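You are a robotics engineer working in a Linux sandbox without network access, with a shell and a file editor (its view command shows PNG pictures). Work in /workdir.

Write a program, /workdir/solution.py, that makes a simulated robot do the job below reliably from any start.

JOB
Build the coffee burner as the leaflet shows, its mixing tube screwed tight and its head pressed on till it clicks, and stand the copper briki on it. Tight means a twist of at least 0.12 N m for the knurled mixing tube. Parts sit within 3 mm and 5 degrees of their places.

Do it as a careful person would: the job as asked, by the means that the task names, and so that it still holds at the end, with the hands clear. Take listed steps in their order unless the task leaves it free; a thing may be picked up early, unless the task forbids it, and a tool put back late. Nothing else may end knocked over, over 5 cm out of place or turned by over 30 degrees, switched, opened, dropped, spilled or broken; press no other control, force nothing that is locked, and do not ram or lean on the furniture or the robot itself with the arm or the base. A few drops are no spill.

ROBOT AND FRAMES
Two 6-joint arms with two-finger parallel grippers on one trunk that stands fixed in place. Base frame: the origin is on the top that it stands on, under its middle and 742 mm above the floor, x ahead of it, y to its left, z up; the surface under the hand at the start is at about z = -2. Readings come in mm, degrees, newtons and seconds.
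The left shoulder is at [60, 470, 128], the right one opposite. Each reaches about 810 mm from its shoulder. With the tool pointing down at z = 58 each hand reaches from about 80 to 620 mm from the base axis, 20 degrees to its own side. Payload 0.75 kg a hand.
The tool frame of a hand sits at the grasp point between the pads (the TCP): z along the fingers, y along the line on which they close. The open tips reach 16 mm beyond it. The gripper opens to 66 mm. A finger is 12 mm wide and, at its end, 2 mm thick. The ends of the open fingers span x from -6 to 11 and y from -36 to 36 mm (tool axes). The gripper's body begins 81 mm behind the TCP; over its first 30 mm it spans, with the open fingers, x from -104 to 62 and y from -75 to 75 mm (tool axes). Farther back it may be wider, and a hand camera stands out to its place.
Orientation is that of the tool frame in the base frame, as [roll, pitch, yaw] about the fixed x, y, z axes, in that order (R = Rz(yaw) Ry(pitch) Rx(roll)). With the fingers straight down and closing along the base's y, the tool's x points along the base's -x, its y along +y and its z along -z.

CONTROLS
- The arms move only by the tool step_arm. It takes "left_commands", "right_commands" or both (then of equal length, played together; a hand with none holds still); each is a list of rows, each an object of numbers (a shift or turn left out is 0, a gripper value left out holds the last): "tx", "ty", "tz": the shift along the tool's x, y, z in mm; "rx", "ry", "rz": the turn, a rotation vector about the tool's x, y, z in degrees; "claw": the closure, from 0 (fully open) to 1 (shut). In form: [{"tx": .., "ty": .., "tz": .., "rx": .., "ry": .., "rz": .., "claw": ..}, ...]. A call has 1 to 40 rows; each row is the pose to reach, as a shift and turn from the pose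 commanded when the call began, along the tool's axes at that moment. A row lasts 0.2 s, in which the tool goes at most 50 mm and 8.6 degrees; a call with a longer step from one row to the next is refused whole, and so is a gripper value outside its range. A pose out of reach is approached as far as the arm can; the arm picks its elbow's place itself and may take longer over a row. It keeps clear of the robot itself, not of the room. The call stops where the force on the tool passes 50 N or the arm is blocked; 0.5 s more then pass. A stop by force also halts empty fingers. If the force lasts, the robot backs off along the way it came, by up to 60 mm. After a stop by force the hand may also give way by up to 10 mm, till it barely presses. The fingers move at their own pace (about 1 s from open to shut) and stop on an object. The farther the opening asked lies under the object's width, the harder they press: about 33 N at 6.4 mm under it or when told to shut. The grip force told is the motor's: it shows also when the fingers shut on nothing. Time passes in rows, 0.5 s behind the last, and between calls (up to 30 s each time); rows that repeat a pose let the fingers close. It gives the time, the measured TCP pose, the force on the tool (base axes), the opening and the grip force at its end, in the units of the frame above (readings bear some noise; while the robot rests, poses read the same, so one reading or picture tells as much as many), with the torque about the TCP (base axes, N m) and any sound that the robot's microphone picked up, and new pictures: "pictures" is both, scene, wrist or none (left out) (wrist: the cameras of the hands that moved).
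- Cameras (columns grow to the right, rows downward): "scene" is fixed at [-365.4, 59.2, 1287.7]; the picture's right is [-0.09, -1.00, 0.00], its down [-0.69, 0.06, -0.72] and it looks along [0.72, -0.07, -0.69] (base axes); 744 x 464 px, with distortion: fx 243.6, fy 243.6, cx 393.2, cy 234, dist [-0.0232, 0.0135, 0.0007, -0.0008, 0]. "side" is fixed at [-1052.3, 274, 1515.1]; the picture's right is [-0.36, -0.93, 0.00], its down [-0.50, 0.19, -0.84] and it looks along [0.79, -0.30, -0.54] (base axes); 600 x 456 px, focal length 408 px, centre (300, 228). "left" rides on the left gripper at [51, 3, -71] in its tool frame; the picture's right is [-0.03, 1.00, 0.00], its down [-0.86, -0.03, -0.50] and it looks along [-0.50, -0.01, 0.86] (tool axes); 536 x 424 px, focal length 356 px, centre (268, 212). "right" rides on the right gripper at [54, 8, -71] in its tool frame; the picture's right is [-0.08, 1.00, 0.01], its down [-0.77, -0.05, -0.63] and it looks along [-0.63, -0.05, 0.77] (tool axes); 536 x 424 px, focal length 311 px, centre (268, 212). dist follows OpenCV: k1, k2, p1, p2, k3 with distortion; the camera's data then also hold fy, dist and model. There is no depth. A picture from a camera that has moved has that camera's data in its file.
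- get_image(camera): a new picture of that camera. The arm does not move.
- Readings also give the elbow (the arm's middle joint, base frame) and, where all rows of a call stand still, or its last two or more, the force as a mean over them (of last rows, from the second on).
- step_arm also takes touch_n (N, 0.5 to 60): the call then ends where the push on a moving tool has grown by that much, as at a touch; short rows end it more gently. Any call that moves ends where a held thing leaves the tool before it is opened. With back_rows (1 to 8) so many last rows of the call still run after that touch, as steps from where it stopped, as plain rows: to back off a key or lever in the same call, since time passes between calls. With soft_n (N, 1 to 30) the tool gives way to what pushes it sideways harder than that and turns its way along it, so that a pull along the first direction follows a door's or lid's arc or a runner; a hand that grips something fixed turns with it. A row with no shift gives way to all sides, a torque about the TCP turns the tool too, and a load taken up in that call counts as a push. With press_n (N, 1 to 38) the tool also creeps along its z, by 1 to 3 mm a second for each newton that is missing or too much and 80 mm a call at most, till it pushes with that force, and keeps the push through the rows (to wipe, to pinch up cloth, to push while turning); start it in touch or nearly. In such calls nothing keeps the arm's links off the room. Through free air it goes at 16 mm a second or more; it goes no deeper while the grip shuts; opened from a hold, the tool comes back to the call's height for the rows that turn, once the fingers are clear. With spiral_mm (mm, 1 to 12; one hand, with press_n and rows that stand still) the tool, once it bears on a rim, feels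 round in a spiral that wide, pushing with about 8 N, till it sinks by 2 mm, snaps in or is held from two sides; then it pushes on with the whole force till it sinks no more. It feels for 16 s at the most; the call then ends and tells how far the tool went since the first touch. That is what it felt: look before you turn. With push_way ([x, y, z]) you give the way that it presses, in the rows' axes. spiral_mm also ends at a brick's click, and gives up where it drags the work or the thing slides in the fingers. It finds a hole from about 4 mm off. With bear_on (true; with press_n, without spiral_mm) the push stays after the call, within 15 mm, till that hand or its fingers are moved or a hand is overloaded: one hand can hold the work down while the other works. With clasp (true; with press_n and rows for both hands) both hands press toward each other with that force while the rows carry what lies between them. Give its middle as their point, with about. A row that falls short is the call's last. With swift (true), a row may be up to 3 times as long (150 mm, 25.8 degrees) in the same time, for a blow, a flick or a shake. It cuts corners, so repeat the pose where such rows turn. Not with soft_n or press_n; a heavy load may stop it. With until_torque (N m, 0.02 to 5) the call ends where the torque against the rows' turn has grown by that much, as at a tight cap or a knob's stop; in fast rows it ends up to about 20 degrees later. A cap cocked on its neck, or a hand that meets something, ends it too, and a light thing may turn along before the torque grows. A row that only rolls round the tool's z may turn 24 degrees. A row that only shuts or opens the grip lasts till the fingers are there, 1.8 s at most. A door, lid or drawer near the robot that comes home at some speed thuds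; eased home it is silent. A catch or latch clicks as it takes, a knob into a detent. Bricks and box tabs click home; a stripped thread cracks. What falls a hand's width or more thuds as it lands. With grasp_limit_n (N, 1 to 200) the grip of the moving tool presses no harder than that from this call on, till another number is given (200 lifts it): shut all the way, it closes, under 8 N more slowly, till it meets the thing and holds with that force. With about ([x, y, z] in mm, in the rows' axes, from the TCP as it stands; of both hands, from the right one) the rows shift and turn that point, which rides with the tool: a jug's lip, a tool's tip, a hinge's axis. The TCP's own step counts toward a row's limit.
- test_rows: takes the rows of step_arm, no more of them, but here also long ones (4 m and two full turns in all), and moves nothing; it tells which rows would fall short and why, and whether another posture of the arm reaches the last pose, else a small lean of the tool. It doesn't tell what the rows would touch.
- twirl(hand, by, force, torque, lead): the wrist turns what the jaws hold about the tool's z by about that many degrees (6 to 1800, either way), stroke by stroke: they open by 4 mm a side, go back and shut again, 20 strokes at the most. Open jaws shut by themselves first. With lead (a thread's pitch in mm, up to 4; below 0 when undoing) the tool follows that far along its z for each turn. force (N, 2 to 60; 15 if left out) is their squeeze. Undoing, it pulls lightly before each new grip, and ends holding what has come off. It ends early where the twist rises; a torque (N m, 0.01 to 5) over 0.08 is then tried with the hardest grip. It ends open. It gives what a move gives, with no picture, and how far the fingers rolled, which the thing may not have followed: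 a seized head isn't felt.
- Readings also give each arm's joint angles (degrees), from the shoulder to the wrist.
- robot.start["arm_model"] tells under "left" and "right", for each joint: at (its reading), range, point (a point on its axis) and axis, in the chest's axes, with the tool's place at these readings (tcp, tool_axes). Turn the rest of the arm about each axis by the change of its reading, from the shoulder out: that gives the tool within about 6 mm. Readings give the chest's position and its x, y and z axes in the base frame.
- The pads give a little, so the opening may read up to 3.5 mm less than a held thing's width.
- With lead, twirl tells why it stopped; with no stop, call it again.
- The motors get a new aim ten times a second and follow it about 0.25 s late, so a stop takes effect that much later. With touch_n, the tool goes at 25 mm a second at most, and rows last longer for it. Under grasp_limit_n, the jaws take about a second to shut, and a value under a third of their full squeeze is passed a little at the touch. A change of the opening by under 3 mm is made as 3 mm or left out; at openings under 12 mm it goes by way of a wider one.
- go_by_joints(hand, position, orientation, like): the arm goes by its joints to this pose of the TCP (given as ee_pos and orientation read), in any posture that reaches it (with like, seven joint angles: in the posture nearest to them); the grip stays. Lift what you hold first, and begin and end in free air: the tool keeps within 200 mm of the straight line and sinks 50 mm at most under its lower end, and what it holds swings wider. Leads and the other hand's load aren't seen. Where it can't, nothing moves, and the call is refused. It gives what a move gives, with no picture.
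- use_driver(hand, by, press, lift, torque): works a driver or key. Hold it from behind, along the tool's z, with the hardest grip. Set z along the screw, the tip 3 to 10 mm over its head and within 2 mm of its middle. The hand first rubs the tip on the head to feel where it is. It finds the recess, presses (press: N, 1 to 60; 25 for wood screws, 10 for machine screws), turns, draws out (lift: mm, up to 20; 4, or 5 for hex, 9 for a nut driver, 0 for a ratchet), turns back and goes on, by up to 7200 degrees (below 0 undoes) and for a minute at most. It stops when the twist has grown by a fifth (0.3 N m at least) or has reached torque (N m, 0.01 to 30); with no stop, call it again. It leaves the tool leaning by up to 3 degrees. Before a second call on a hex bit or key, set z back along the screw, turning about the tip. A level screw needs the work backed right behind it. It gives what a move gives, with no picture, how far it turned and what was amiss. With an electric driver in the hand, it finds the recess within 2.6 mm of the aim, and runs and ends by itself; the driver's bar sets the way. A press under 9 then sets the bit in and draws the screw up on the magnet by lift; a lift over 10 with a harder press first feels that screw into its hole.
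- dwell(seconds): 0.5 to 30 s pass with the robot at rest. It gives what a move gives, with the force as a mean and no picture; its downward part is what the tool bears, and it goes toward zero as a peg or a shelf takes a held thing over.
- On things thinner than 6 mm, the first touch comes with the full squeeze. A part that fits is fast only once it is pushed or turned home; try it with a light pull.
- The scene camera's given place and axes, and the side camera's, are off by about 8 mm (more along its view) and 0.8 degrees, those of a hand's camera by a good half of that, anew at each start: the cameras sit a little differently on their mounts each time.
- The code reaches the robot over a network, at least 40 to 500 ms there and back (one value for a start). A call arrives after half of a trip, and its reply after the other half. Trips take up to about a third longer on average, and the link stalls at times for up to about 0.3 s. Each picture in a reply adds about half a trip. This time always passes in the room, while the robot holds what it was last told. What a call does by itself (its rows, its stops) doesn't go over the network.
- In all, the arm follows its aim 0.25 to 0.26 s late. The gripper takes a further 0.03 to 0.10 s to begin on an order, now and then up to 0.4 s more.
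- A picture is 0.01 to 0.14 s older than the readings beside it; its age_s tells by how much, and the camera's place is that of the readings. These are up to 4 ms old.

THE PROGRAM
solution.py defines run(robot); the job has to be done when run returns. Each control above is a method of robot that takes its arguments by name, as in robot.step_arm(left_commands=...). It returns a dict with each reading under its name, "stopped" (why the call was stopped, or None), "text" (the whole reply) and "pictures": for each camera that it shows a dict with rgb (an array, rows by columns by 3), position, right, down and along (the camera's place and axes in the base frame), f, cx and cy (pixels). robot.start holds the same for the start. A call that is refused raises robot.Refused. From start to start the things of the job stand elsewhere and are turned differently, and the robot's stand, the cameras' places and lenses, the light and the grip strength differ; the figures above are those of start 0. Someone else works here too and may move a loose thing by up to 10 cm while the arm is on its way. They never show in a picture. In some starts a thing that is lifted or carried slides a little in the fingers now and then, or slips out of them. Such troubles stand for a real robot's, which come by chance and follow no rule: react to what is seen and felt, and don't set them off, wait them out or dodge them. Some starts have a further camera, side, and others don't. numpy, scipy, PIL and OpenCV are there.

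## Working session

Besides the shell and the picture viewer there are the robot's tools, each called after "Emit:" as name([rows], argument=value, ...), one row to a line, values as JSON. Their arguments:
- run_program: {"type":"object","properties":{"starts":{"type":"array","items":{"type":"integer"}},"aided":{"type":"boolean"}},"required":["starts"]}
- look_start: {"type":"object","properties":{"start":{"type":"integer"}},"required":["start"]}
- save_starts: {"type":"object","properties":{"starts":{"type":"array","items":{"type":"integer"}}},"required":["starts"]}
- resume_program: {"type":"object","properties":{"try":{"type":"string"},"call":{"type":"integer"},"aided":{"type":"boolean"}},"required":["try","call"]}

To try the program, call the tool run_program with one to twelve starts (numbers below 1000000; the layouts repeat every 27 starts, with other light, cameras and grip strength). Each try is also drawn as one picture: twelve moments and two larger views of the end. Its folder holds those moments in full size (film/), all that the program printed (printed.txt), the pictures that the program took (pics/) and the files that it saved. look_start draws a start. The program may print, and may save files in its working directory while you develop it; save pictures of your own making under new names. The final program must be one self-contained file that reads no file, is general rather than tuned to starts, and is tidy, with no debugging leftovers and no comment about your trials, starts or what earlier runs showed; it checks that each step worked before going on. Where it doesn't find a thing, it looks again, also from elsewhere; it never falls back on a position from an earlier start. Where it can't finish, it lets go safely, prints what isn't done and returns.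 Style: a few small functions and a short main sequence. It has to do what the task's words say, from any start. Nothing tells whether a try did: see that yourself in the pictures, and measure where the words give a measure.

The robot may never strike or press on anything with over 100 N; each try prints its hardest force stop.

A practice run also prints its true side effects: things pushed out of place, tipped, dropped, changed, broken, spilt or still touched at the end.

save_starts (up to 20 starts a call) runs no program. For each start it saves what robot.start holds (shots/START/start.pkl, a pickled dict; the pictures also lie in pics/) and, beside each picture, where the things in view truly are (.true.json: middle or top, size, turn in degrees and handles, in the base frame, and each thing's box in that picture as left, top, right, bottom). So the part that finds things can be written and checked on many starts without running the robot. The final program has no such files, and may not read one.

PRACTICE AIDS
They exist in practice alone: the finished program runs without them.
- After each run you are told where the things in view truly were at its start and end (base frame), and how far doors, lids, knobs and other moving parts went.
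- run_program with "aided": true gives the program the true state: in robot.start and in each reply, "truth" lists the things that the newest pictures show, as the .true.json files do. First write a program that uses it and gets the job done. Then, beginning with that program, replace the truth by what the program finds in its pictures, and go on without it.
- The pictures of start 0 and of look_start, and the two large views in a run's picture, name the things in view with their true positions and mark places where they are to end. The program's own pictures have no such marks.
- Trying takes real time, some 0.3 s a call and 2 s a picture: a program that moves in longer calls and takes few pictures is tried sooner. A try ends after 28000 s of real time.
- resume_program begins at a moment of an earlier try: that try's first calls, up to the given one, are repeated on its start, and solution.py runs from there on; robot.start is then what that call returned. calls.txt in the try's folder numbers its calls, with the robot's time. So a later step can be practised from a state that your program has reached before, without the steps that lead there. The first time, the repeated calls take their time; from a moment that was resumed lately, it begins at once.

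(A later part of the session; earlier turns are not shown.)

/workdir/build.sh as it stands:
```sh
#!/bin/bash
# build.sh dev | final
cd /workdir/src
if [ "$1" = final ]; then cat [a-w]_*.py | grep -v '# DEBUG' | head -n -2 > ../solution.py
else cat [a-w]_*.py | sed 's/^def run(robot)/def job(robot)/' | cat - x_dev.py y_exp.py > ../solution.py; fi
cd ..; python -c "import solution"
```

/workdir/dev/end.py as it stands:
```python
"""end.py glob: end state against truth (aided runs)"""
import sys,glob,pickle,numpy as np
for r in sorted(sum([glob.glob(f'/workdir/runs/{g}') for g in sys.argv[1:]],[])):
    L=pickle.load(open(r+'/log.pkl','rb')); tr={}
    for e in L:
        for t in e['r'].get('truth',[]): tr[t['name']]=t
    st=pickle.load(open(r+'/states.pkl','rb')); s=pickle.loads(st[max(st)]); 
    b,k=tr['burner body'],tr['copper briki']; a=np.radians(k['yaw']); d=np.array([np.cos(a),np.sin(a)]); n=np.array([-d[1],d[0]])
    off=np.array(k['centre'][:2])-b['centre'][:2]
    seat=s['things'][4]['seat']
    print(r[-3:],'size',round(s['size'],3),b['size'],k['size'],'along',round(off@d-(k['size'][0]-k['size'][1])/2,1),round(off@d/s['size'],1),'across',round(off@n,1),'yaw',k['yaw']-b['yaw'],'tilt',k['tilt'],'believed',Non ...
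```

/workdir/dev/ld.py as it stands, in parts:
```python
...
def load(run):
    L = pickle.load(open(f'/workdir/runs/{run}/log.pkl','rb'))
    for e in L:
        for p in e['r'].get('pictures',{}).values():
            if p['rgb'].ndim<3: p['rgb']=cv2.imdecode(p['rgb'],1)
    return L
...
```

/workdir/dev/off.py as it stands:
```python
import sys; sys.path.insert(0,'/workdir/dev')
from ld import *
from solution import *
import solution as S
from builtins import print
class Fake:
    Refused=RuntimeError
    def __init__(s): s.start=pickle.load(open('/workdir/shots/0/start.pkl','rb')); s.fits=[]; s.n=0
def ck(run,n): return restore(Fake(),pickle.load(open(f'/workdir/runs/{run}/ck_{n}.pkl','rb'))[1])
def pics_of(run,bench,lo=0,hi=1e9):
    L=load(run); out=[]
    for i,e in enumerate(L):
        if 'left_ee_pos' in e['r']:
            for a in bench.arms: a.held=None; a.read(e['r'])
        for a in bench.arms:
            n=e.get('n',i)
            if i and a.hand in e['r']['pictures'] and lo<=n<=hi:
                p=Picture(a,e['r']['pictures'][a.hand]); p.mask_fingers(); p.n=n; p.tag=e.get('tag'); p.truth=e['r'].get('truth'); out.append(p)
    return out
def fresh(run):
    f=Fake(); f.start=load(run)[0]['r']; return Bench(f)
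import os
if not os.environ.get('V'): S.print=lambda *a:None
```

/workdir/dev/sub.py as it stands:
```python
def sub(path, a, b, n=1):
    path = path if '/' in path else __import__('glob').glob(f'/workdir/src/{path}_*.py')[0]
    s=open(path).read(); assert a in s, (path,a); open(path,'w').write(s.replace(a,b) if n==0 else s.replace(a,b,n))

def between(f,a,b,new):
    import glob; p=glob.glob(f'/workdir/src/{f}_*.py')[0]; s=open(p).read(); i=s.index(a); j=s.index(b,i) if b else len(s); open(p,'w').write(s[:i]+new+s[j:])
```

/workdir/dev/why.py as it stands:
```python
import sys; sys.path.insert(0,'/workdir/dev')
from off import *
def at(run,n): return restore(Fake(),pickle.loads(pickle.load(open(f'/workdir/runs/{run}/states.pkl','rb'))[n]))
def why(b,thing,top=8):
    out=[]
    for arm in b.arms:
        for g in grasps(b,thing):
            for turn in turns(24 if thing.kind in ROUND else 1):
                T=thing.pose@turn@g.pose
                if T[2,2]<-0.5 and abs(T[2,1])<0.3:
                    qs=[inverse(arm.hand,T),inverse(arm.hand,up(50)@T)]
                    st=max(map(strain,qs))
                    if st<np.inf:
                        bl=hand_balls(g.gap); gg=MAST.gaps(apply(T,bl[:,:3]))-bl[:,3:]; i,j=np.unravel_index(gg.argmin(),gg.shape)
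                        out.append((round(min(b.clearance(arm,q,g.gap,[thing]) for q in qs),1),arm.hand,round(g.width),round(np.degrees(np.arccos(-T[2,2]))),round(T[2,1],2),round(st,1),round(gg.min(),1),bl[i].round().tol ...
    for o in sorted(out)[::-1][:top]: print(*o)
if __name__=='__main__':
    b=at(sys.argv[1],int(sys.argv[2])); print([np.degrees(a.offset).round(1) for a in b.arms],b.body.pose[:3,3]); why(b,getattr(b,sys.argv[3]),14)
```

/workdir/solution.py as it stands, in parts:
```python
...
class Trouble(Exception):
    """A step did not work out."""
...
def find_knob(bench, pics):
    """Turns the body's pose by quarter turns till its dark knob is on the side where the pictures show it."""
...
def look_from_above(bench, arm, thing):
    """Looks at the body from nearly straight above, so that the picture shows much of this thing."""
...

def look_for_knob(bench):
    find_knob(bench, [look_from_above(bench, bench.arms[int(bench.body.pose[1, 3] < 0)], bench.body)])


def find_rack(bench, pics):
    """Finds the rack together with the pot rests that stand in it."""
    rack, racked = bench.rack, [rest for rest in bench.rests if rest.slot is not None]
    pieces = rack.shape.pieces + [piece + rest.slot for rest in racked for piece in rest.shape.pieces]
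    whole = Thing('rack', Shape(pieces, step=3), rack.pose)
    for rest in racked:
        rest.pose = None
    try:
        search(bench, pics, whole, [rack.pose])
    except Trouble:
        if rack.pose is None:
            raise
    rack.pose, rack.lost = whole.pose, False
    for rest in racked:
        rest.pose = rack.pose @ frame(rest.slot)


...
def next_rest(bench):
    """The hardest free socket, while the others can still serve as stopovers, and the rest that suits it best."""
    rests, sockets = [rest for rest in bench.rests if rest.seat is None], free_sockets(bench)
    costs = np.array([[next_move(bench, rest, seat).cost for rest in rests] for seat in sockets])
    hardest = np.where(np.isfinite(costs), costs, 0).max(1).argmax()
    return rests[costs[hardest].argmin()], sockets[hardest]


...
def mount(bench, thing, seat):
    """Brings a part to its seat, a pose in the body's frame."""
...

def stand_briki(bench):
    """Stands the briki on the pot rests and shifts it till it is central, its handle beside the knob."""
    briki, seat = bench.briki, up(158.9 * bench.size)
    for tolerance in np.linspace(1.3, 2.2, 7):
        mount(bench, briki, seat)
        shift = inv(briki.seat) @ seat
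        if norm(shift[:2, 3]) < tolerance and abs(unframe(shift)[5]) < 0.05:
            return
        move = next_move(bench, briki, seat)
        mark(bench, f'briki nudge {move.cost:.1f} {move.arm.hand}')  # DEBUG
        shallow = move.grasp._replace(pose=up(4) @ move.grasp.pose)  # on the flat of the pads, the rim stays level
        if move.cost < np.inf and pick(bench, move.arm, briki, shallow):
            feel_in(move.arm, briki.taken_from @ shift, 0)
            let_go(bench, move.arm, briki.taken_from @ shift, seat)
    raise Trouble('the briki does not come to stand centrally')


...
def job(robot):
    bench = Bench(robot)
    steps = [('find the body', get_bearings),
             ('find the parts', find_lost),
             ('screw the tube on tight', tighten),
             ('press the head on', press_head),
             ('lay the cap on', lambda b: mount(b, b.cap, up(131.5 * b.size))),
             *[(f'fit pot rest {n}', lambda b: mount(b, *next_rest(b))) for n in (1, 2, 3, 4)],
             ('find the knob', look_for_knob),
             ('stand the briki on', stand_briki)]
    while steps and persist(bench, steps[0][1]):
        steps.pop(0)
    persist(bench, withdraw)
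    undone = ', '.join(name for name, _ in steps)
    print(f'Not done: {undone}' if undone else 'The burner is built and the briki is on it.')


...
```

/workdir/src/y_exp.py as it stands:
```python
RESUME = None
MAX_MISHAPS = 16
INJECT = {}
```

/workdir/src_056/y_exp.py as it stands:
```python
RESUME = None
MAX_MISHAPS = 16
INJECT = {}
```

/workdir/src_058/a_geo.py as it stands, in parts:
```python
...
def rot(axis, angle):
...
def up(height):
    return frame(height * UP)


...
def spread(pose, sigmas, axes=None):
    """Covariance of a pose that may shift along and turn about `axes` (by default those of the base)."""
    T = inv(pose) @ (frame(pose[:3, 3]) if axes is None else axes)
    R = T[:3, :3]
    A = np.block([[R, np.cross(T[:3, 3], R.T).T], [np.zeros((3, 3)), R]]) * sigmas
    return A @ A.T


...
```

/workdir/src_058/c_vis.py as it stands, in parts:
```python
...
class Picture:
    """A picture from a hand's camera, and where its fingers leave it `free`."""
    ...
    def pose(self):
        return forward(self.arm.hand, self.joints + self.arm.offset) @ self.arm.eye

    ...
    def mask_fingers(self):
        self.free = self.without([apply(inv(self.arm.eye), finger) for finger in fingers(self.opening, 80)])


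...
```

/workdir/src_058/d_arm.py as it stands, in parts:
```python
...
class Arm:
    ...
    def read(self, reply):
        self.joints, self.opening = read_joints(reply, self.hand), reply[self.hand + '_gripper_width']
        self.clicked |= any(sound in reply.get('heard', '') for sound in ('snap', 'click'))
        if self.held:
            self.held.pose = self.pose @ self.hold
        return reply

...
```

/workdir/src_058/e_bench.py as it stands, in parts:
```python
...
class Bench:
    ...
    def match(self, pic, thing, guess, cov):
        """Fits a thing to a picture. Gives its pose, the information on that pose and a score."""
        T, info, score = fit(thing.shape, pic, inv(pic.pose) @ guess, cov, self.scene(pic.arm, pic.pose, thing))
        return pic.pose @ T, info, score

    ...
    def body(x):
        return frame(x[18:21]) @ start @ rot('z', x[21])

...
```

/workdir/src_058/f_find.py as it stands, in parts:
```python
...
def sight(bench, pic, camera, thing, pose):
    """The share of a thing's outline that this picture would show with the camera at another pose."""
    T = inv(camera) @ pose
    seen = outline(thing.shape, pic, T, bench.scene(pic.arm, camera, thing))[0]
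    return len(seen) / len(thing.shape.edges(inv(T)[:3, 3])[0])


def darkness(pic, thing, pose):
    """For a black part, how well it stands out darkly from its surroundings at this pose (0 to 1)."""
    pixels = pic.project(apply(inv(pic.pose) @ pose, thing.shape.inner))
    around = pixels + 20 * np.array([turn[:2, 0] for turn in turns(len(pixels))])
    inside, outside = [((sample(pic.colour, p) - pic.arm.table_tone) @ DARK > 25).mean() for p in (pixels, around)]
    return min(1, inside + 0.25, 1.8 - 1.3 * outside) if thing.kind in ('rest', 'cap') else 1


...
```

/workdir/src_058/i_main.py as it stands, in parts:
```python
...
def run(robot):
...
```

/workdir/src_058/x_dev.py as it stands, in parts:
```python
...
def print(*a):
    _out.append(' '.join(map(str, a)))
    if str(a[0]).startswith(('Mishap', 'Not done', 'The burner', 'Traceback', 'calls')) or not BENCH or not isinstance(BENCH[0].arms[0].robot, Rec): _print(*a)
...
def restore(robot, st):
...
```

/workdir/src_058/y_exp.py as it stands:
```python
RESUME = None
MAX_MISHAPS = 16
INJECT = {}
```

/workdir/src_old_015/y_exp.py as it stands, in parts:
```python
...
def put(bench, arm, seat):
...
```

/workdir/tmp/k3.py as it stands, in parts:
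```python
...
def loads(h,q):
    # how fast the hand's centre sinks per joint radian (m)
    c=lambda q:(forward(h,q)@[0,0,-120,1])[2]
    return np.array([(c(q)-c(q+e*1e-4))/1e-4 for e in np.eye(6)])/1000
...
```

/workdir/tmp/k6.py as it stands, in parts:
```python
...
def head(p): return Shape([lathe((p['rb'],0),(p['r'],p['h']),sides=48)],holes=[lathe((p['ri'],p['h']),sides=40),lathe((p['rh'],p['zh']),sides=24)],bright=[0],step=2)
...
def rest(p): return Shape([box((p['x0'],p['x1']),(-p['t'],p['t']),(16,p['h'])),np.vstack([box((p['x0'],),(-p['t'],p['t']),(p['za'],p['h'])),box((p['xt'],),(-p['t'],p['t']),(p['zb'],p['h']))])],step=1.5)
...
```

```bash
cd /workdir; head -c 1500 dev/tight.py; python dev/tight.py '058*' | cut -c1-200 | tail -20; python dev/end.py '058*' | awk '{for(i=1;i<=NF;i++) if($i=="along") print $1,$(i+1),$(i+2),$(i+3),$(i+4),$(i+5),$(i+6),$(i+7),$(i+8)}'
```

```text
"""tight.py globs: twist against the tube's true turn on the body, last strokes"""
import pickle,glob,re,sys,numpy as np
for r in sorted(sum([glob.glob('runs/'+g) for g in sys.argv[1:]],[])):
    try: L=pickle.load(open(r+'/log.pkl','rb')); s=open(r+'/out.txt').read()
    except: continue
    if 'tight  ' not in s: continue
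    s=s[s.index(' tighten '):s.index('tight  ')]; o=[]
    for m in list(re.finditer(r'#(\d+) grip.*\n +stroke (\d+) (\S+) .*\] (\d+) (\d+)',s))[-2:]:
        n0=int(m[1])+1; n1=n0+int(m[4])-4; E=L[max(n0+1,n1-int(m[5])-1):n1+1]
        if m[5]=='0': continue
        h=[k for k in E[0]['kw']][0].split('_')[0]
        y=np.array([[next((t['yaw'] for t in e['r']['truth'] if t['name']==k),np.nan) for k in('knurled mixing tube','burner body')] for e in E]); y=(y-y[0]+180)%360-180
        o.append(' '.join('%d:%.0f'%(100*(e['r'][h+'_ft_torque'][2]-float(m[3])),-(a-b)) for e,(a,b) in list(zip(E,y))[::-2][::-1])+' body %.0f'%-y[-1,1])
    print(r[-3:],' | '.join(o))
304 12:4 27:4 37:4 body -0
305 9:-0 11:4 15:7 32:8 40:8 body -0
306 14:4 12:7 15:9 18:11 17:13 22:15 16:18 19:20 body -0 | 10:-0 21:-0 19:1 24:2 26:2 29:2 body -0
307 15:9 11:12 24:13 29:12 24:12 36:12 body 4
308 6:-0 14:11 28:12 29:11 body 3
309 14:10 14:12 14:14 13:16 16:18 17:21 15:23 34:24 body -0 | 20:-0 7:-0 15:-0 22:-0 28:-0 35:-0 body -0
310 13:10 18:10 25:10 26:10 19:10 18:10 20:10 17:10 body 1 | 28:-0 27:-0 27:-0 21:-0 21:-0 21:-0 12:-0 12:-0 body -0
311 20:-0 26:-0 17:-0 12:-0 17:-0 6:-0 17:-0 20:1 body -0 | 23:-0 24:-0 26:-0 30:-0 body -0
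304 -0.9 39.3 across 0.4 yaw 0.0 tilt 0
305 -0.1 40.1 across -0.5 yaw 0.0 tilt 0
306 -0.6 39.3 across 1.0 yaw -1.0 tilt 0
307 -1.9 37.9 across 0.4 yaw 0.0 tilt 0
308 0.6 41.2 across -1.2 yaw 0.0 tilt 0
309 0.4 40.6 across -1.2 yaw 0.0 tilt 1
310 -1.6 38.5 across -0.5 yaw 0.0 tilt 0
311 0.2 40.1 across 0.0 yaw 0.0 tilt 0
```

Emit:
run_program(starts=[312,313,314,315,316,317,318,319], aided=true)

```text
start 312: the program ran to its end; ended at 1094 s after 706 calls; force stops 0; side effects: none; picture: runs/059_start312/film.png
truly, at the start (base frame, mm): burner body middle [178.0, -80.0, 51.0], turned 45.0 degrees; flame cap middle [-27.0, 216.0, 3.0], turned 117.0 degrees; pot rest middle [148.0, -231.0, 35.0], turned -117.0 degrees; pot rest middle [179.0, -247.0, 35.0], turned -117.0 degrees; pot rest middle [210.0, -263.0, 35.0], turned -117.0 degrees; pot rest middle [241.0, -279.0, 35.0], turned -117.0 degrees; copper briki middle [214.0, -431.0, 39.0], turned -128.0 degrees; knurled mixing tube middle [199.0, 86.0, 7.0], turned 162.0 degrees; burner head middle [14.0, 129.0, 4.0], turned -177.0 degrees; ouzo glass middle [433.0, -594.0, 51.0], turned -13.0 degrees; cappuccino cup middle [548.0, 396.0, 31.0], turned -92.0 degrees; leaflet middle [442.0, -189.0, 128.0], turned -100.0 degrees; wine jug middle [597.0, 683.0, 54.0], turned -47.0 degrees; pot rest rack middle [188.0, -267.0, 7.0], turned -117.0 degrees
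truly, at the end (base frame, mm): burner body middle [178.0, -82.0, 51.0], turned 43.0 degrees; flame cap middle [178.0, -82.0, 133.0], turned 9.0 degrees; pot rest middle [202.0, -106.0, 119.0], turned -47.0 degrees; pot rest middle [153.0, -104.0, 119.0], turned -137.0 degrees; pot rest middle [157.0, -57.0, 119.0], turned 133.0 degrees; pot rest middle [203.0, -59.0, 119.0], turned 43.0 degrees; copper briki middle [208.0, -55.0, 194.0], turned 42.0 degrees; knurled mixing tube middle [178.0, -82.0, 106.0], turned -99.0 degrees; burner head middle [178.0, -82.0, 125.0], turned -61.0 degrees; ouzo glass middle [433.0, -594.0, 51.0], turned -13.0 degrees; pot rest rack middle [187.0, -270.0, 7.0], turned -116.0 degrees; leaflet middle [442.0, -189.0, 128.0], turned -100.0 degrees; cappuccino cup middle [548.0, 396.0, 31.0], turned -92.0 degrees
The burner is built and the briki is on it.
calls 706 cpu 80

start 313: the program ran to its end; ended at 1126 s after 611 calls; force stops 0; side effects: none; picture: runs/059_start313/film.png
truly, at the start (base frame, mm): burner body middle [297.0, 37.0, 53.0], turned -48.0 degrees; flame cap middle [143.0, -2.0, -1.0], turned 93.0 degrees; pot rest middle [379.0, -212.0, 34.0], turned 101.0 degrees; pot rest middle [340.0, -220.0, 34.0], turned 101.0 degrees; pot rest middle [302.0, -227.0, 34.0], turned 101.0 degrees; pot rest middle [264.0, -235.0, 34.0], turned 101.0 degrees; copper briki middle [259.0, -80.0, 39.0], turned 0.0 degrees; knurled mixing tube middle [85.0, 306.0, 4.0], turned -1.0 degrees; burner head middle [159.0, 73.0, 0.0], turned -96.0 degrees; leaflet middle [515.0, 57.0, 123.0], turned -94.0 degrees; pot rest rack middle [318.0, -208.0, 3.0], turned 101.0 degrees
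truly, at the end (base frame, mm): burner body middle [297.0, 37.0, 53.0], turned -48.0 degrees; flame cap middle [297.0, 37.0, 143.0], turned 106.0 degrees; pot rest middle [325.0, 62.0, 128.0], turned 42.0 degrees; pot rest middle [273.0, 66.0, 128.0], turned 133.0 degrees; pot rest middle [270.0, 12.0, 128.0], turned -138.0 degrees; pot rest middle [322.0, 10.0, 128.0], turned -48.0 degrees; copper briki middle [328.0, 5.0, 211.0], turned -48.0 degrees; knurled mixing tube middle [297.0, 37.0, 113.0], turned 39.0 degrees; burner head middle [297.0, 37.0, 134.0], turned -80.0 degrees; pot rest rack middle [316.0, -210.0, 3.0], turned 102.0 degrees
The burner is built and the briki is on it.
calls 611 cpu 74

start 314: the program ran to its end; ended at 1222 s after 796 calls; force stops 0; side effects: none; picture: runs/059_start314/film.png
truly, at the start (base frame, mm): burner body middle [223.0, 36.0, 48.0], turned 31.0 degrees; flame cap middle [-12.0, 243.0, -3.0], turned -148.0 degrees; pot rest middle [163.0, -293.0, 30.0], turned -127.0 degrees; pot rest middle [193.0, -315.0, 30.0], turned -127.0 degrees; pot rest middle [222.0, -337.0, 30.0], turned -127.0 degrees; pot rest middle [251.0, -359.0, 30.0], turned -127.0 degrees; copper briki middle [132.0, -177.0, 35.0], turned 178.0 degrees; knurled mixing tube middle [121.0, 228.0, 2.0], turned 89.0 degrees; burner head middle [196.0, 404.0, -2.0], turned 95.0 degrees; leaflet middle [465.0, 52.0, 131.0], turned -90.0 degrees; pot rest rack middle [198.0, -337.0, 1.0], turned -127.0 degrees
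truly, at the end (base frame, mm): burner body middle [221.0, 47.0, 48.0], turned 24.0 degrees; flame cap middle [221.0, 47.0, 133.0], turned 11.0 degrees; pot rest middle [253.0, 61.0, 118.0], turned 24.0 degrees; pot rest middle [207.0, 79.0, 118.0], turned 114.0 degrees; pot rest middle [189.0, 33.0, 118.0], turned -156.0 degrees; pot rest middle [234.0, 15.0, 118.0], turned -66.0 degrees; copper briki middle [259.0, 63.0, 197.0], turned 24.0 degrees; knurled mixing tube middle [221.0, 47.0, 105.0], turned -117.0 degrees; burner head middle [221.0, 47.0, 125.0], turned 165.0 degrees; pot rest rack middle [197.0, -342.0, 1.0], turned -127.0 degrees; cappuccino cup middle [440.0, 591.0, 23.0], turned -142.0 degrees
Mishap: the tube is not seen where it should be
The burner is built and the briki is on it.
calls 796 cpu 87

start 315: the program ran to its end; ended at 1091 s after 655 calls; force stops 0; side effects: none; picture: runs/059_start315/film.png
truly, at the start (base frame, mm): burner body middle [243.0, 49.0, 54.0], turned 102.0 degrees; flame cap middle [214.0, 232.0, 4.0], turned -116.0 degrees; pot rest middle [198.0, -95.0, 37.0], turned -77.0 degrees; pot rest middle [233.0, -87.0, 37.0], turned -77.0 degrees; pot rest middle [269.0, -79.0, 37.0], turned -77.0 degrees; pot rest middle [304.0, -71.0, 37.0], turned -77.0 degrees; copper briki middle [193.0, -254.0, 42.0], turned 13.0 degrees; knurled mixing tube middle [125.0, 130.0, 9.0], turned 98.0 degrees; burner head middle [61.0, 293.0, 5.0], turned -109.0 degrees; leaflet middle [491.0, 72.0, 135.0], turned -88.0 degrees; pot rest rack middle [254.0, -97.0, 8.0], turned -77.0 degrees; ouzo glass middle [494.0, -407.0, 50.0], turned -103.0 degrees
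truly, at the end (base frame, mm): burner body middle [241.0, 51.0, 54.0], turned 102.0 degrees; flame cap middle [241.0, 51.0, 139.0], turned -59.0 degrees; pot rest middle [233.0, 84.0, 125.0], turned 102.0 degrees; pot rest middle [275.0, 58.0, 125.0], turned 12.0 degrees; pot rest middle [208.0, 43.0, 125.0], turned -168.0 degrees; pot rest middle [248.0, 17.0, 125.0], turned -78.0 degrees; copper briki middle [234.0, 91.0, 203.0], turned 101.0 degrees; knurled mixing tube middle [241.0, 51.0, 111.0], turned 104.0 degrees; burner head middle [241.0, 51.0, 131.0], turned 158.0 degrees; ouzo glass middle [494.0, -407.0, 50.0], turned -103.0 degrees; cappuccino cup middle [525.0, 578.0, 32.0], turned -137.0 degrees
Mishap: the cap is not seen where it should be
The burner is built and the briki is on it.
calls 655 cpu 95

start 316: the program ran to its end; ended at 1169 s after 708 calls; force stops 0; side effects: none; picture: runs/059_start316/film.png
truly, at the start (base frame, mm): burner body middle [207.0, 38.0, 47.0], turned 109.0 degrees; flame cap middle [35.0, 98.0, -3.0], turned 148.0 degrees; pot rest middle [2.0, -93.0, 30.0], turned -96.0 degrees; pot rest middle [38.0, -97.0, 30.0], turned -96.0 degrees; pot rest middle [74.0, -101.0, 30.0], turned -96.0 degrees; pot rest middle [110.0, -105.0, 30.0], turned -96.0 degrees; copper briki middle [145.0, -317.0, 35.0], turned 9.0 degrees; knurled mixing tube middle [230.0, -129.0, 2.0], turned 100.0 degrees; burner head middle [154.0, 271.0, -1.0], turned 43.0 degrees; leaflet middle [395.0, 93.0, 133.0], turned -82.0 degrees; ouzo glass middle [626.0, -497.0, 41.0], turned -4.0 degrees; pot rest rack middle [54.0, -114.0, 2.0], turned -96.0 degrees
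truly, at the end (base frame, mm): burner body middle [206.0, 38.0, 47.0], turned 108.0 degrees; flame cap middle [206.0, 39.0, 131.0], turned 151.0 degrees; pot rest middle [195.0, 71.0, 117.0], turned 108.0 degrees; pot rest middle [173.0, 28.0, 117.0], turned -162.0 degrees; pot rest middle [216.0, 6.0, 117.0], turned -72.0 degrees; pot rest middle [238.0, 50.0, 117.0], turned 18.0 degrees; copper briki middle [193.0, 76.0, 194.0], turned 107.0 degrees; knurled mixing tube middle [206.0, 38.0, 103.0], turned -156.0 degrees; burner head middle [206.0, 38.0, 123.0], turned -105.0 degrees; cappuccino cup middle [371.0, 543.0, 27.0], turned -70.0 degrees
The burner is built and the briki is on it.
calls 708 cpu 91

start 317: the program ran to its end; ended at 1251 s after 757 calls; force stops 0; side effects: none; picture: runs/059_start317/film.png
truly, at the start (base frame, mm): burner body middle [167.0, 124.0, 51.0], turned 127.0 degrees; flame cap middle [221.0, -16.0, 1.0], turned -27.0 degrees; pot rest middle [29.0, -252.0, 34.0], turned -61.0 degrees; pot rest middle [60.0, -235.0, 34.0], turned -61.0 degrees; pot rest middle [92.0, -217.0, 34.0], turned -61.0 degrees; pot rest middle [124.0, -200.0, 34.0], turned -61.0 degrees; copper briki middle [31.0, -113.0, 38.0], turned -176.0 degrees; knurled mixing tube middle [58.0, 233.0, 6.0], turned -144.0 degrees; burner head middle [25.0, 322.0, 2.0], turned -115.0 degrees; leaflet middle [437.0, -12.0, 127.0], turned -89.0 degrees; pot rest rack middle [83.0, -239.0, 5.0], turned -61.0 degrees; cappuccino cup middle [327.0, 516.0, 30.0], turned -71.0 degrees
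truly, at the end (base frame, mm): burner body middle [167.0, 125.0, 51.0], turned 126.0 degrees; flame cap middle [167.0, 125.0, 135.0], turned -20.0 degrees; pot rest middle [147.0, 153.0, 121.0], turned 127.0 degrees; pot rest middle [139.0, 104.0, 121.0], turned -143.0 degrees; pot rest middle [187.0, 97.0, 121.0], turned -54.0 degrees; pot rest middle [196.0, 145.0, 121.0], turned 36.0 degrees; copper briki middle [142.0, 157.0, 198.0], turned 126.0 degrees; knurled mixing tube middle [167.0, 125.0, 107.0], turned 82.0 degrees; burner head middle [167.0, 125.0, 127.0], turned 12.0 degrees; cappuccino cup middle [327.0, 516.0, 30.0], turned -71.0 degrees; pot rest rack middle [82.0, -239.0, 5.0], turned -61.0 degrees
The burner is built and the briki is on it.
calls 757 cpu 92

start 318: the program ran to its end; ended at 1049 s after 647 calls; force stops 0; side effects: none; picture: runs/059_start318/film.png
truly, at the start (base frame, mm): burner body middle [159.0, 9.0, 51.0], turned -82.0 degrees; flame cap middle [260.0, 188.0, 2.0], turned -73.0 degrees; pot rest middle [226.0, -288.0, 34.0], turned -118.0 degrees; pot rest middle [257.0, -304.0, 34.0], turned -118.0 degrees; pot rest middle [288.0, -321.0, 34.0], turned -118.0 degrees; pot rest middle [319.0, -337.0, 34.0], turned -118.0 degrees; copper briki middle [96.0, -149.0, 39.0], turned -164.0 degrees; knurled mixing tube middle [9.0, 80.0, 7.0], turned 156.0 degrees; burner head middle [89.0, 259.0, 4.0], turned 117.0 degrees; pot rest rack middle [266.0, -325.0, 7.0], turned -118.0 degrees; cappuccino cup middle [550.0, 586.0, 31.0], turned -49.0 degrees; leaflet middle [497.0, 132.0, 134.0], turned -78.0 degrees; ouzo glass middle [609.0, -506.0, 49.0], turned -58.0 degrees
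truly, at the end (base frame, mm): burner body middle [158.0, 11.0, 51.0], turned -83.0 degrees; flame cap middle [159.0, 12.0, 132.0], turned -96.0 degrees; pot rest middle [125.0, 9.0, 118.0], turned -173.0 degrees; pot rest middle [163.0, -22.0, 118.0], turned -83.0 degrees; pot rest middle [191.0, 17.0, 118.0], turned 7.0 degrees; pot rest middle [155.0, 45.0, 118.0], turned 97.0 degrees; copper briki middle [165.0, -27.0, 194.0], turned -83.0 degrees; burner head middle [158.0, 11.0, 124.0], turned -120.0 degrees; pot rest rack middle [264.0, -327.0, 7.0], turned -118.0 degrees; cappuccino cup middle [550.0, 586.0, 31.0], turned -49.0 degrees
Mishap: the tube is not seen where it should be
The burner is built and the briki is on it.
calls 647 cpu 82

start 319: the program ran to its end; ended at 1266 s after 721 calls; force stops 0; side effects: none; picture: runs/059_start319/film.png
truly, at the start (base frame, mm): burner body middle [163.0, 2.0, 57.0], turned -112.0 degrees; flame cap middle [262.0, 231.0, 5.0], turned -105.0 degrees; pot rest middle [155.0, -160.0, 39.0], turned -80.0 degrees; pot rest middle [192.0, -153.0, 39.0], turned -80.0 degrees; pot rest middle [230.0, -146.0, 39.0], turned -80.0 degrees; pot rest middle [268.0, -140.0, 39.0], turned -80.0 degrees; copper briki middle [315.0, -347.0, 44.0], turned -138.0 degrees; knurled mixing tube middle [178.0, 105.0, 10.0], turned 58.0 degrees; burner head middle [126.0, 223.0, 6.0], turned -170.0 degrees; leaflet middle [443.0, 69.0, 130.0], turned -100.0 degrees; pot rest rack middle [214.0, -165.0, 9.0], turned -80.0 degrees; ouzo glass middle [580.0, -539.0, 49.0], turned -74.0 degrees
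truly, at the end (base frame, mm): burner body middle [162.0, 4.0, 57.0], turned -111.0 degrees; flame cap middle [162.0, 5.0, 147.0], turned 99.0 degrees; pot rest middle [174.0, 38.0, 131.0], turned 69.0 degrees; pot rest middle [128.0, 18.0, 131.0], turned 159.0 degrees; pot rest middle [148.0, -30.0, 131.0], turned -111.0 degrees; pot rest middle [196.0, -8.0, 131.0], turned -21.0 degrees; copper briki middle [146.0, -36.0, 214.0], turned -110.0 degrees; knurled mixing tube middle [162.0, 4.0, 117.0], turned -112.0 degrees; burner head middle [162.0, 4.0, 138.0], turned 50.0 degrees; pot rest rack middle [212.0, -169.0, 9.0], turned -79.0 degrees
Mishap: the tube slipped out of the fingers
Mishap: the cap is not seen where it should be
The burner is built and the briki is on it.
calls 721 cpu 101
```

```bash
cd /workdir; for r in 314 315 318 319; do echo $r; grep -v -e tint -e truth runs/059_start$r/out.txt | grep -B4 -A3 'not seen' | grep -v '!!' | cut -c1-110; done
```

```text
314
== #95 tube cost 3.6 left lean 49 w 22.4 to [224.73  36.06  87.44]
   #99 look tube 0.08 [11.71  0.15  0.18] [-0.    0.    3.84] 1
   #101 look tube 0.05 [-0.01 -0.39  0.03] [-0.01 -0.    5.01] 1
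   #103 look tube 0.1 [-1.48  2.29 -0.57] [-0.02 -0.    3.87] 0.84
Mishap: the tube is not seen where it should be
   search tube 0.11 [110.65 247.21   1.84] [-1.  0.  0.]
   search tube 0.65 [187.14 279.15   1.84] [-1.  0.  0.]
315
== #400 cap cost 1.1 left lean 12 w 44.3 to [239.9   51.12 129.25]
   #403 look cap 0.07 [-11.07  -0.44  -0.47] [ 0.   -0.01  0.  ] 1
   #405 look cap 0.08 [-7.48  0.06  0.07] [-0.   -0.01 -0.1 ] 1
   #407 look cap 0.08 [-5.38  0.85  0.31] [-0.   -0.01  0.  ] 1
Mishap: the cap is not seen where it should be
   search cap 0.03 [201.9  232.81  -4.18] [0. 0. 1.]
   search cap 0.99 [222.69 166.6   -4.18] [0. 0. 1.]
318
== #92 tube cost 6.3 left lean 49 w 21.4 to [152.01   8.33  87.82]
   #95 look tube 0.12 [-7.57 -3.61  0.65] [0.17 0.36 8.22] 0.91
   #97 look tube 0.23 [-8.84 -7.69 -0.05] [0.11 0.2  8.98] 1
   #99 look tube 0.16 [ -9.71 -12.     2.26] [0.41 0.87 4.17] 1
Mishap: the tube is not seen where it should be
   search tube 0.19 [11.89 61.74  5.98] [-0.97  0.26  0.  ]
   search tube 0.76 [-31.39  68.29   5.98] [-1.  0.  0.]
319
== #498 cap cost 0.9 left lean 0 w 46.4 to [168.04   4.55 138.02]
   #501 look cap 0.07 [-2.6  -0.25 -0.08] [-0. -0. -0.] 1
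   #503 look cap 0.07 [-1.15 -0.61 -0.02] [ 0.  0. -0.] 1
   #505 look cap 0.08 [-6.89  0.09 -0.52] [ 0.   -0.02 -0.  ] 1
Mishap: the cap is not seen where it should be
   search cap 0.02 [259.44 229.67  -2.03] [0. 0. 1.]
   search cap 0.93 [336.12 293.27  -2.03] [0. 0. 1.]
```

Emit:
run_program(starts=[320,321,322,323,324,325,326,327], aided=true)

```text
start 320: the program ran to its end; ended at 1284 s after 658 calls; force stops 0; side effects: none; picture: runs/060_start320/film.png
truly, at the start (base frame, mm): burner body middle [215.0, -58.0, 48.0], turned -103.0 degrees; flame cap middle [-48.0, 111.0, -3.0], turned -34.0 degrees; pot rest middle [265.0, -265.0, 30.0], turned 121.0 degrees; pot rest middle [234.0, -284.0, 30.0], turned 121.0 degrees; pot rest middle [202.0, -303.0, 30.0], turned 121.0 degrees; pot rest middle [170.0, -322.0, 30.0], turned 121.0 degrees; copper briki middle [11.0, -144.0, 35.0], turned 171.0 degrees; knurled mixing tube middle [204.0, 70.0, 2.0], turned -3.0 degrees; burner head middle [196.0, 201.0, -2.0], turned 117.0 degrees; cappuccino cup middle [444.0, 463.0, 27.0], turned -123.0 degrees; pot rest rack middle [210.0, -281.0, 1.0], turned 121.0 degrees; leaflet middle [483.0, 99.0, 113.0], turned -79.0 degrees
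truly, at the end (base frame, mm): burner body middle [214.0, -57.0, 48.0], turned -104.0 degrees; flame cap middle [214.0, -56.0, 134.0], turned -92.0 degrees; pot rest middle [248.0, -64.0, 119.0], turned -14.0 degrees; pot rest middle [222.0, -22.0, 119.0], turned 76.0 degrees; pot rest middle [180.0, -47.0, 119.0], turned 166.0 degrees; pot rest middle [206.0, -91.0, 119.0], turned -104.0 degrees; copper briki middle [205.0, -96.0, 199.0], turned -104.0 degrees; knurled mixing tube middle [214.0, -57.0, 106.0], turned -165.0 degrees; burner head middle [214.0, -57.0, 126.0], turned -137.0 degrees; pot rest rack middle [207.0, -283.0, 1.0], turned 121.0 degrees; cappuccino cup middle [444.0, 463.0, 27.0], turned -123.0 degrees; ouzo glass middle [563.0, -498.0, 40.0], turned -92.0 degrees
The burner is built and the briki is on it.
calls 658 cpu 71

start 321: the program ran to its end; ended at 1263 s after 801 calls; force stops 0; side effects: none; picture: runs/060_start321/film.png
truly, at the start (base frame, mm): burner body middle [146.0, 38.0, 45.0], turned -99.0 degrees; flame cap middle [275.0, 301.0, -4.0], turned -141.0 degrees; pot rest middle [147.0, -331.0, 28.0], turned 84.0 degrees; pot rest middle [112.0, -328.0, 28.0], turned 84.0 degrees; pot rest middle [77.0, -324.0, 28.0], turned 84.0 degrees; pot rest middle [42.0, -321.0, 28.0], turned 84.0 degrees; copper briki middle [121.0, -118.0, 33.0], turned 26.0 degrees; knurled mixing tube middle [241.0, 116.0, 1.0], turned -108.0 degrees; burner head middle [13.0, -130.0, -3.0], turned 163.0 degrees; cappuccino cup middle [619.0, 507.0, 24.0], turned -98.0 degrees; pot rest rack middle [96.0, -312.0, 0.0], turned 84.0 degrees; leaflet middle [356.0, -60.0, 128.0], turned -101.0 degrees; ouzo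 glass middle [470.0, -527.0, 41.0], turned -21.0 degrees; wine jug middle [677.0, 779.0, 48.0], turned -51.0 degrees
truly, at the end (base frame, mm): burner body middle [144.0, 40.0, 45.0], turned -119.0 degrees; flame cap middle [144.0, 39.0, 127.0], turned 69.0 degrees; pot rest middle [160.0, 69.0, 113.0], turned 61.0 degrees; pot rest middle [174.0, 24.0, 113.0], turned -29.0 degrees; pot rest middle [128.0, 11.0, 113.0], turned -119.0 degrees; pot rest middle [115.0, 57.0, 113.0], turned 151.0 degrees; copper briki middle [125.0, 6.0, 189.0], turned -119.0 degrees; knurled mixing tube middle [144.0, 40.0, 100.0], turned -20.0 degrees; burner head middle [144.0, 40.0, 119.0], turned -120.0 degrees; ouzo glass middle [470.0, -527.0, 41.0], turned -21.0 degrees; pot rest rack middle [96.0, -314.0, 0.0], turned 84.0 degrees
Mishap: the tube is not seen where it should be
Mishap: the right arm fell short (out of reach)
The burner is built and the briki is on it.
calls 801 cpu 102

start 322: the program ran to its end; ended at 1317 s after 776 calls; force stops 0; side effects: none; picture: runs/060_start322/film.png
truly, at the start (base frame, mm): burner body middle [187.0, 122.0, 55.0], turned -179.0 degrees; flame cap middle [318.0, -108.0, 4.0], turned -170.0 degrees; pot rest middle [133.0, -236.0, 37.0], turned -167.0 degrees; pot rest middle [141.0, -272.0, 37.0], turned -167.0 degrees; pot rest middle [150.0, -307.0, 37.0], turned -167.0 degrees; pot rest middle [158.0, -343.0, 37.0], turned -167.0 degrees; copper briki middle [103.0, -112.0, 42.0], turned -2.0 degrees; knurled mixing tube middle [119.0, 358.0, 8.0], turned -162.0 degrees; burner head middle [318.0, 315.0, 5.0], turned -82.0 degrees; leaflet middle [515.0, 32.0, 127.0], turned -97.0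 degrees; pot rest rack middle [131.0, -293.0, 8.0], turned -167.0 degrees; ouzo glass middle [436.0, -563.0, 50.0], turned -54.0 degrees
truly, at the end (base frame, mm): burner body middle [186.0, 121.0, 55.0], turned -176.0 degrees; flame cap middle [186.0, 123.0, 141.0], turned 179.0 degrees; pot rest middle [151.0, 118.0, 126.0], turned -176.0 degrees; pot rest middle [188.0, 86.0, 126.0], turned -86.0 degrees; pot rest middle [221.0, 122.0, 126.0], turned 3.0 degrees; pot rest middle [183.0, 156.0, 126.0], turned 94.0 degrees; copper briki middle [146.0, 118.0, 205.0], turned -176.0 degrees; knurled mixing tube middle [186.0, 121.0, 112.0], turned 5.0 degrees; burner head middle [186.0, 121.0, 133.0], turned -122.0 degrees; ouzo glass middle [436.0, -563.0, 50.0], turned -54.0 degrees; pot rest rack middle [130.0, -294.0, 8.0], turned -167.0 degrees
The burner is built and the briki is on it.
calls 776 cpu 99

start 323: the program ran to its end; ended at 1093 s after 660 calls; force stops 0; side effects: none; picture: runs/060_start323/film.png
truly, at the start (base frame, mm): burner body middle [260.0, 89.0, 58.0], turned 48.0 degrees; flame cap middle [59.0, 319.0, 4.0], turned 123.0 degrees; pot rest middle [223.0, -72.0, 39.0], turned -94.0 degrees; pot rest middle [262.0, -74.0, 39.0], turned -94.0 degrees; pot rest middle [300.0, -77.0, 39.0], turned -94.0 degrees; pot rest middle [339.0, -79.0, 39.0], turned -94.0 degrees; copper briki middle [230.0, -277.0, 44.0], turned -52.0 degrees; knurled mixing tube middle [283.0, 257.0, 9.0], turned 152.0 degrees; burner head middle [186.0, 263.0, 6.0], turned -148.0 degrees; leaflet middle [529.0, 139.0, 123.0], turned -93.0 degrees; pot rest rack middle [280.0, -91.0, 9.0], turned -94.0 degrees
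truly, at the end (base frame, mm): burner body middle [221.0, 147.0, 58.0], turned 49.0 degrees; flame cap middle [221.0, 146.0, 148.0], turned 52.0 degrees; pot rest middle [245.0, 174.0, 132.0], turned 49.0 degrees; pot rest middle [194.0, 171.0, 132.0], turned 139.0 degrees; pot rest middle [198.0, 118.0, 132.0], turned -131.0 degrees; pot rest middle [248.0, 122.0, 132.0], turned -41.0 degrees; copper briki middle [251.0, 178.0, 215.0], turned 48.0 degrees; knurled mixing tube middle [221.0, 147.0, 118.0], turned -38.0 degrees; burner head middle [221.0, 147.0, 139.0], turned 21.0 degrees; ouzo glass middle [531.0, -516.0, 54.0], turned -40.0 degrees; cappuccino cup middle [553.0, 561.0, 33.0], turned -90.0 degrees
The burner is built and the briki is on it.
calls 660 cpu 92

start 324: the program ran to its end; ended at 1138 s after 640 calls; force stops 0; side effects: none; picture: runs/060_start324/film.png
truly, at the start (base frame, mm): burner body middle [170.0, -102.0, 54.0], turned 7.0 degrees; flame cap middle [162.0, 67.0, 4.0], turned 47.0 degrees; pot rest middle [236.0, -480.0, 37.0], turned -16.0 degrees; pot rest middle [246.0, -445.0, 37.0], turned -16.0 degrees; pot rest middle [256.0, -410.0, 37.0], turned -16.0 degrees; pot rest middle [266.0, -375.0, 37.0], turned -16.0 degrees; copper briki middle [219.0, -239.0, 41.0], turned 60.0 degrees; knurled mixing tube middle [29.0, 266.0, 9.0], turned -158.0 degrees; burner head middle [66.0, 114.0, 5.0], turned 100.0 degrees; cappuccino cup middle [392.0, 437.0, 30.0], turned -64.0 degrees; wine jug middle [318.0, 773.0, 53.0], turned -26.0 degrees; pot rest rack middle [265.0, -431.0, 8.0], turned -16.0 degrees; leaflet middle [476.0, -108.0, 131.0], turned -64.0 degrees
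truly, at the end (base frame, mm): burner body middle [164.0, -104.0, 54.0], turned -16.0 degrees; flame cap middle [164.0, -103.0, 138.0], turned 48.0 degrees; pot rest middle [197.0, -114.0, 124.0], turned -16.0 degrees; pot rest middle [130.0, -94.0, 124.0], turned 164.0 degrees; pot rest middle [174.0, -71.0, 124.0], turned 74.0 degrees; pot rest middle [155.0, -137.0, 124.0], turned -106.0 degrees; copper briki middle [202.0, -115.0, 201.0], turned -16.0 degrees; knurled mixing tube middle [164.0, -104.0, 110.0], turned -147.0 degrees; burner head middle [164.0, -104.0, 130.0], turned 89.0 degrees; pot rest rack middle [265.0, -432.0, 8.0], turned -16.0 degrees; cappuccino cup middle [392.0, 437.0, 30.0], turned -64.0 degrees; wine jug middle [318.0, 773.0, 53.0], turned -26.0 degrees
The burner is built and the briki is on it.
calls 640 cpu 68

start 325: the program ran to its end; ended at 1005 s after 579 calls; force stops 0; side effects: none; picture: runs/060_start325/film.png
truly, at the start (base frame, mm): burner body middle [143.0, -5.0, 50.0], turned 97.0 degrees; flame cap middle [316.0, 202.0, 2.0], turned -67.0 degrees; pot rest middle [80.0, -108.0, 33.0], turned -107.0 degrees; pot rest middle [112.0, -117.0, 33.0], turned -107.0 degrees; pot rest middle [145.0, -127.0, 33.0], turned -107.0 degrees; pot rest middle [178.0, -137.0, 33.0], turned -107.0 degrees; copper briki middle [198.0, -297.0, 38.0], turned -31.0 degrees; knurled mixing tube middle [228.0, 125.0, 7.0], turned 69.0 degrees; burner head middle [2.0, 144.0, 3.0], turned 170.0 degrees; cappuccino cup middle [472.0, 552.0, 29.0], turned -58.0 degrees; leaflet middle [471.0, -76.0, 124.0], turned -77.0 degrees; pot rest rack middle [125.0, -136.0, 6.0], turned -107.0 degrees; ouzo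 glass middle [609.0, -427.0, 52.0], turned -19.0 degrees
truly, at the end (base frame, mm): burner body middle [144.0, -6.0, 50.0], turned 96.0 degrees; flame cap middle [144.0, -6.0, 130.0], turned -75.0 degrees; pot rest middle [142.0, 26.0, 116.0], turned 96.0 degrees; pot rest middle [177.0, -3.0, 116.0], turned 6.0 degrees; pot rest middle [147.0, -39.0, 116.0], turned -84.0 degrees; pot rest middle [112.0, -9.0, 116.0], turned -174.0 degrees; copper briki middle [140.0, 32.0, 190.0], turned 96.0 degrees; burner head middle [144.0, -6.0, 122.0], turned -156.0 degrees; cappuccino cup middle [472.0, 552.0, 29.0], turned -58.0 degrees
The burner is built and the briki is on it.
calls 579 cpu 64

start 326: the program ran to its end; ended at 1213 s after 679 calls; force stops 0; side effects: none; picture: runs/060_start326/film.png
truly, at the start (base frame, mm): burner body middle [158.0, 45.0, 52.0], turned -148.0 degrees; flame cap middle [303.0, 230.0, -1.0], turned -137.0 degrees; pot rest middle [120.0, -109.0, 34.0], turned -84.0 degrees; pot rest middle [158.0, -105.0, 34.0], turned -84.0 degrees; pot rest middle [197.0, -101.0, 34.0], turned -84.0 degrees; pot rest middle [235.0, -97.0, 34.0], turned -84.0 degrees; copper briki middle [333.0, -223.0, 39.0], turned -53.0 degrees; knurled mixing tube middle [311.0, 136.0, 4.0], turned 157.0 degrees; burner head middle [170.0, 237.0, 0.0], turned 54.0 degrees; leaflet middle [481.0, 150.0, 128.0], turned -93.0 degrees; pot rest rack middle [179.0, -118.0, 4.0], turned -84.0 degrees; ouzo glass middle [605.0, -409.0, 49.0], turned -67.0 degrees
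truly, at the end (base frame, mm): burner body middle [156.0, 48.0, 52.0], turned -149.0 degrees; flame cap middle [156.0, 49.0, 142.0], turned -162.0 degrees; pot rest middle [187.0, 68.0, 126.0], turned 31.0 degrees; pot rest middle [175.0, 17.0, 126.0], turned -59.0 degrees; pot rest middle [125.0, 29.0, 126.0], turned -149.0 degrees; pot rest middle [137.0, 79.0, 126.0], turned 121.0 degrees; copper briki middle [120.0, 25.0, 209.0], turned -149.0 degrees; knurled mixing tube middle [156.0, 48.0, 112.0], turned 175.0 degrees; burner head middle [156.0, 48.0, 133.0], turned 101.0 degrees; cappuccino cup middle [438.0, 653.0, 27.0], turned -118.0 degrees
Mishap: the head is not seen where it should be
The burner is built and the briki is on it.
calls 679 cpu 77

start 327: the program ran to its end; ended at 1014 s after 638 calls; force stops 0; side effects: none; picture: runs/060_start327/film.png
truly, at the start (base frame, mm): burner body middle [181.0, -9.0, 50.0], turned 176.0 degrees; flame cap middle [122.0, 243.0, -2.0], turned -31.0 degrees; pot rest middle [99.0, -127.0, 32.0], turned -107.0 degrees; pot rest middle [135.0, -137.0, 32.0], turned -107.0 degrees; pot rest middle [170.0, -148.0, 32.0], turned -107.0 degrees; pot rest middle [206.0, -158.0, 32.0], turned -107.0 degrees; copper briki middle [137.0, -310.0, 37.0], turned 6.0 degrees; knurled mixing tube middle [222.0, 143.0, 3.0], turned -74.0 degrees; burner head middle [255.0, 348.0, 0.0], turned 148.0 degrees; leaflet middle [462.0, -177.0, 120.0], turned -101.0 degrees; pot rest rack middle [148.0, -157.0, 3.0], turned -107.0 degrees; ouzo glass middle [354.0, -575.0, 47.0], turned -68.0 degrees
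truly, at the end (base frame, mm): burner body middle [181.0, -9.0, 50.0], turned 176.0 degrees; flame cap middle [181.0, -9.0, 136.0], turned -154.0 degrees; pot rest middle [216.0, -11.0, 122.0], turned -4.0 degrees; pot rest middle [179.0, -44.0, 121.0], turned -94.0 degrees; pot rest middle [146.0, -6.0, 121.0], turned 176.0 degrees; pot rest middle [184.0, 27.0, 122.0], turned 86.0 degrees; copper briki middle [140.0, -7.0, 201.0], turned 176.0 degrees; knurled mixing tube middle [181.0, -9.0, 108.0], turned -53.0 degrees; burner head middle [181.0, -9.0, 128.0], turned -140.0 degrees; ouzo glass middle [354.0, -575.0, 47.0], turned -68.0 degrees
The burner is built and the briki is on it.
calls 638 cpu 82
```

```bash
cd /workdir; cat > tmp/t5.py <<'E'
import sys; sys.path.insert(0,'/workdir/dev')
from why import *
import glob,re
from multiprocessing import Pool
def job(run):
    txt=open(f'/workdir/runs/{run}/out.txt').read()
    m=re.findall(r'#(\d+) look body.*\n   knob',txt)
    if not m: return []
    n=int(m[-1]); L={e['n']:e for e in load(run)}; ST=pickle.load(open(f'/workdir/runs/{run}/states.pkl','rb'))
    b=restore(Fake(),pickle.loads(ST[n])); arm=[a for a in b.arms if a.hand in L[n]['r']['pictures']][0]
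    pic=Picture(arm,L[n]['r']['pictures'][arm.hand]); pic.mask_fingers(); pic.n=n; out=[]
    for p in (b.cap,*b.rests):
        T=p.pose; N=b.body.pose@rot('z',0.7)@p.seat if p.kind=='rest' else b.head.pose@up(7)
        sc=[b.match(pic,p,X,spread(X,(1.5,1.5,1.5,.02,.02,.02)))[2] for X in (T,N)]
        out.append((run[-3:],p.kind,round(sight(b,pic,pic.pose,p,T),2),round(sc[0],2),round(darkness(pic,p,T),2),round(sc[1],2),round(darkness(pic,p,N),2)))
    return out
runs=[r.split('/')[-1] for r in sorted(glob.glob('/workdir/runs/04[59]_*')+glob.glob('/workdir/runs/05[289]*')+glob.glob('/workdir/runs/060*'))]
with Pool(2) as p: R=sum(p.map(job,runs),[])
for k in('cap','rest'):
    A=np.array([r[2:] for r in R if r[1]==k]); print(k,len(A)); print(np.percentile(A,[0,5,50,95,100],axis=0).T)
    for r in sorted([r for r in R if r[1]==k],key=lambda r:r[3])[:4]: print(*r)
E
python tmp/t5.py
```

```text
cap 41
[[0.48 0.55 0.8  0.81 0.81]
 [0.94 0.95 0.98 0.99 0.99]
 [0.63 0.66 0.78 0.91 0.92]
 [0.94 0.95 0.98 0.99 0.99]
 [0.58 0.65 0.78 0.94 0.97]]
316 cap 0.61 0.94 0.66 0.94 0.71
278 cap 0.73 0.95 0.74 0.95 0.7
305 cap 0.59 0.95 0.82 0.96 0.89
311 cap 0.8 0.95 0.68 0.95 0.68
rest 164
[[0.55 0.76 0.82 1.   1.  ]
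 [0.54 0.62 0.7  0.77 0.81]
 [0.81 1.   1.   1.   1.  ]
 [0.01 0.02 0.04 0.15 0.18]
 [0.25 0.25 0.28 0.51 1.  ]]
272 rest 0.79 0.54 0.84 0.04 0.3
276 rest 1.0 0.54 1 0.15 0.32
317 rest 0.58 0.54 1 0.03 0.25
278 rest 0.72 0.58 1 0.05 0.34
```

```bash
cd /workdir; python - <<'E'
import sys; sys.path.insert(0,'dev')
from sub import *
between('f','def look_for_knob','def find_rack','''def shows(bench, pic, part):
    """Tells whether a black part is still where it was put."""
    pose, _, score = bench.match(pic, part, part.pose, spread(part.pose, (1.5, 1.5, 1.5, 0.02, 0.02, 0.02)))
    print('   shows', part.kind, round(score, 2), round(darkness(pic, part, pose), 2))  # DEBUG
    return score > 0.3 and darkness(pic, part, pose) > 0.42


''')
sub('h','def stand_briki','''def fit_rest(bench):
    mount(bench, *next_rest(bench))


def check_burner(bench):
    """Looks from above for the knob, the cap and the pot rests. A rest that has come off is fitted anew."""
    while any(rest.seat is None for rest in bench.rests):
        fit_rest(bench)
    pic = look_from_above(bench, bench.arms[int(bench.body.pose[1, 3] < 0)], bench.body)
    find_knob(bench, [pic])
    for part in (*bench.rests, bench.cap):
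        if not shows(bench, pic, part):
            if part in bench.rests:
                part.seat, part.lost = None, True
            raise Trouble(f'the {part.kind} is no longer on the burner')


def stand_briki''')
sub('i',"lambda b: mount(b, *next_rest(b)))","fit_rest)")
sub('i',"('find the knob', look_for_knob)","('check the burner', check_burner)")
E
./build.sh; grep -n look_for_knob solution.py
```

```text
(no output)
```

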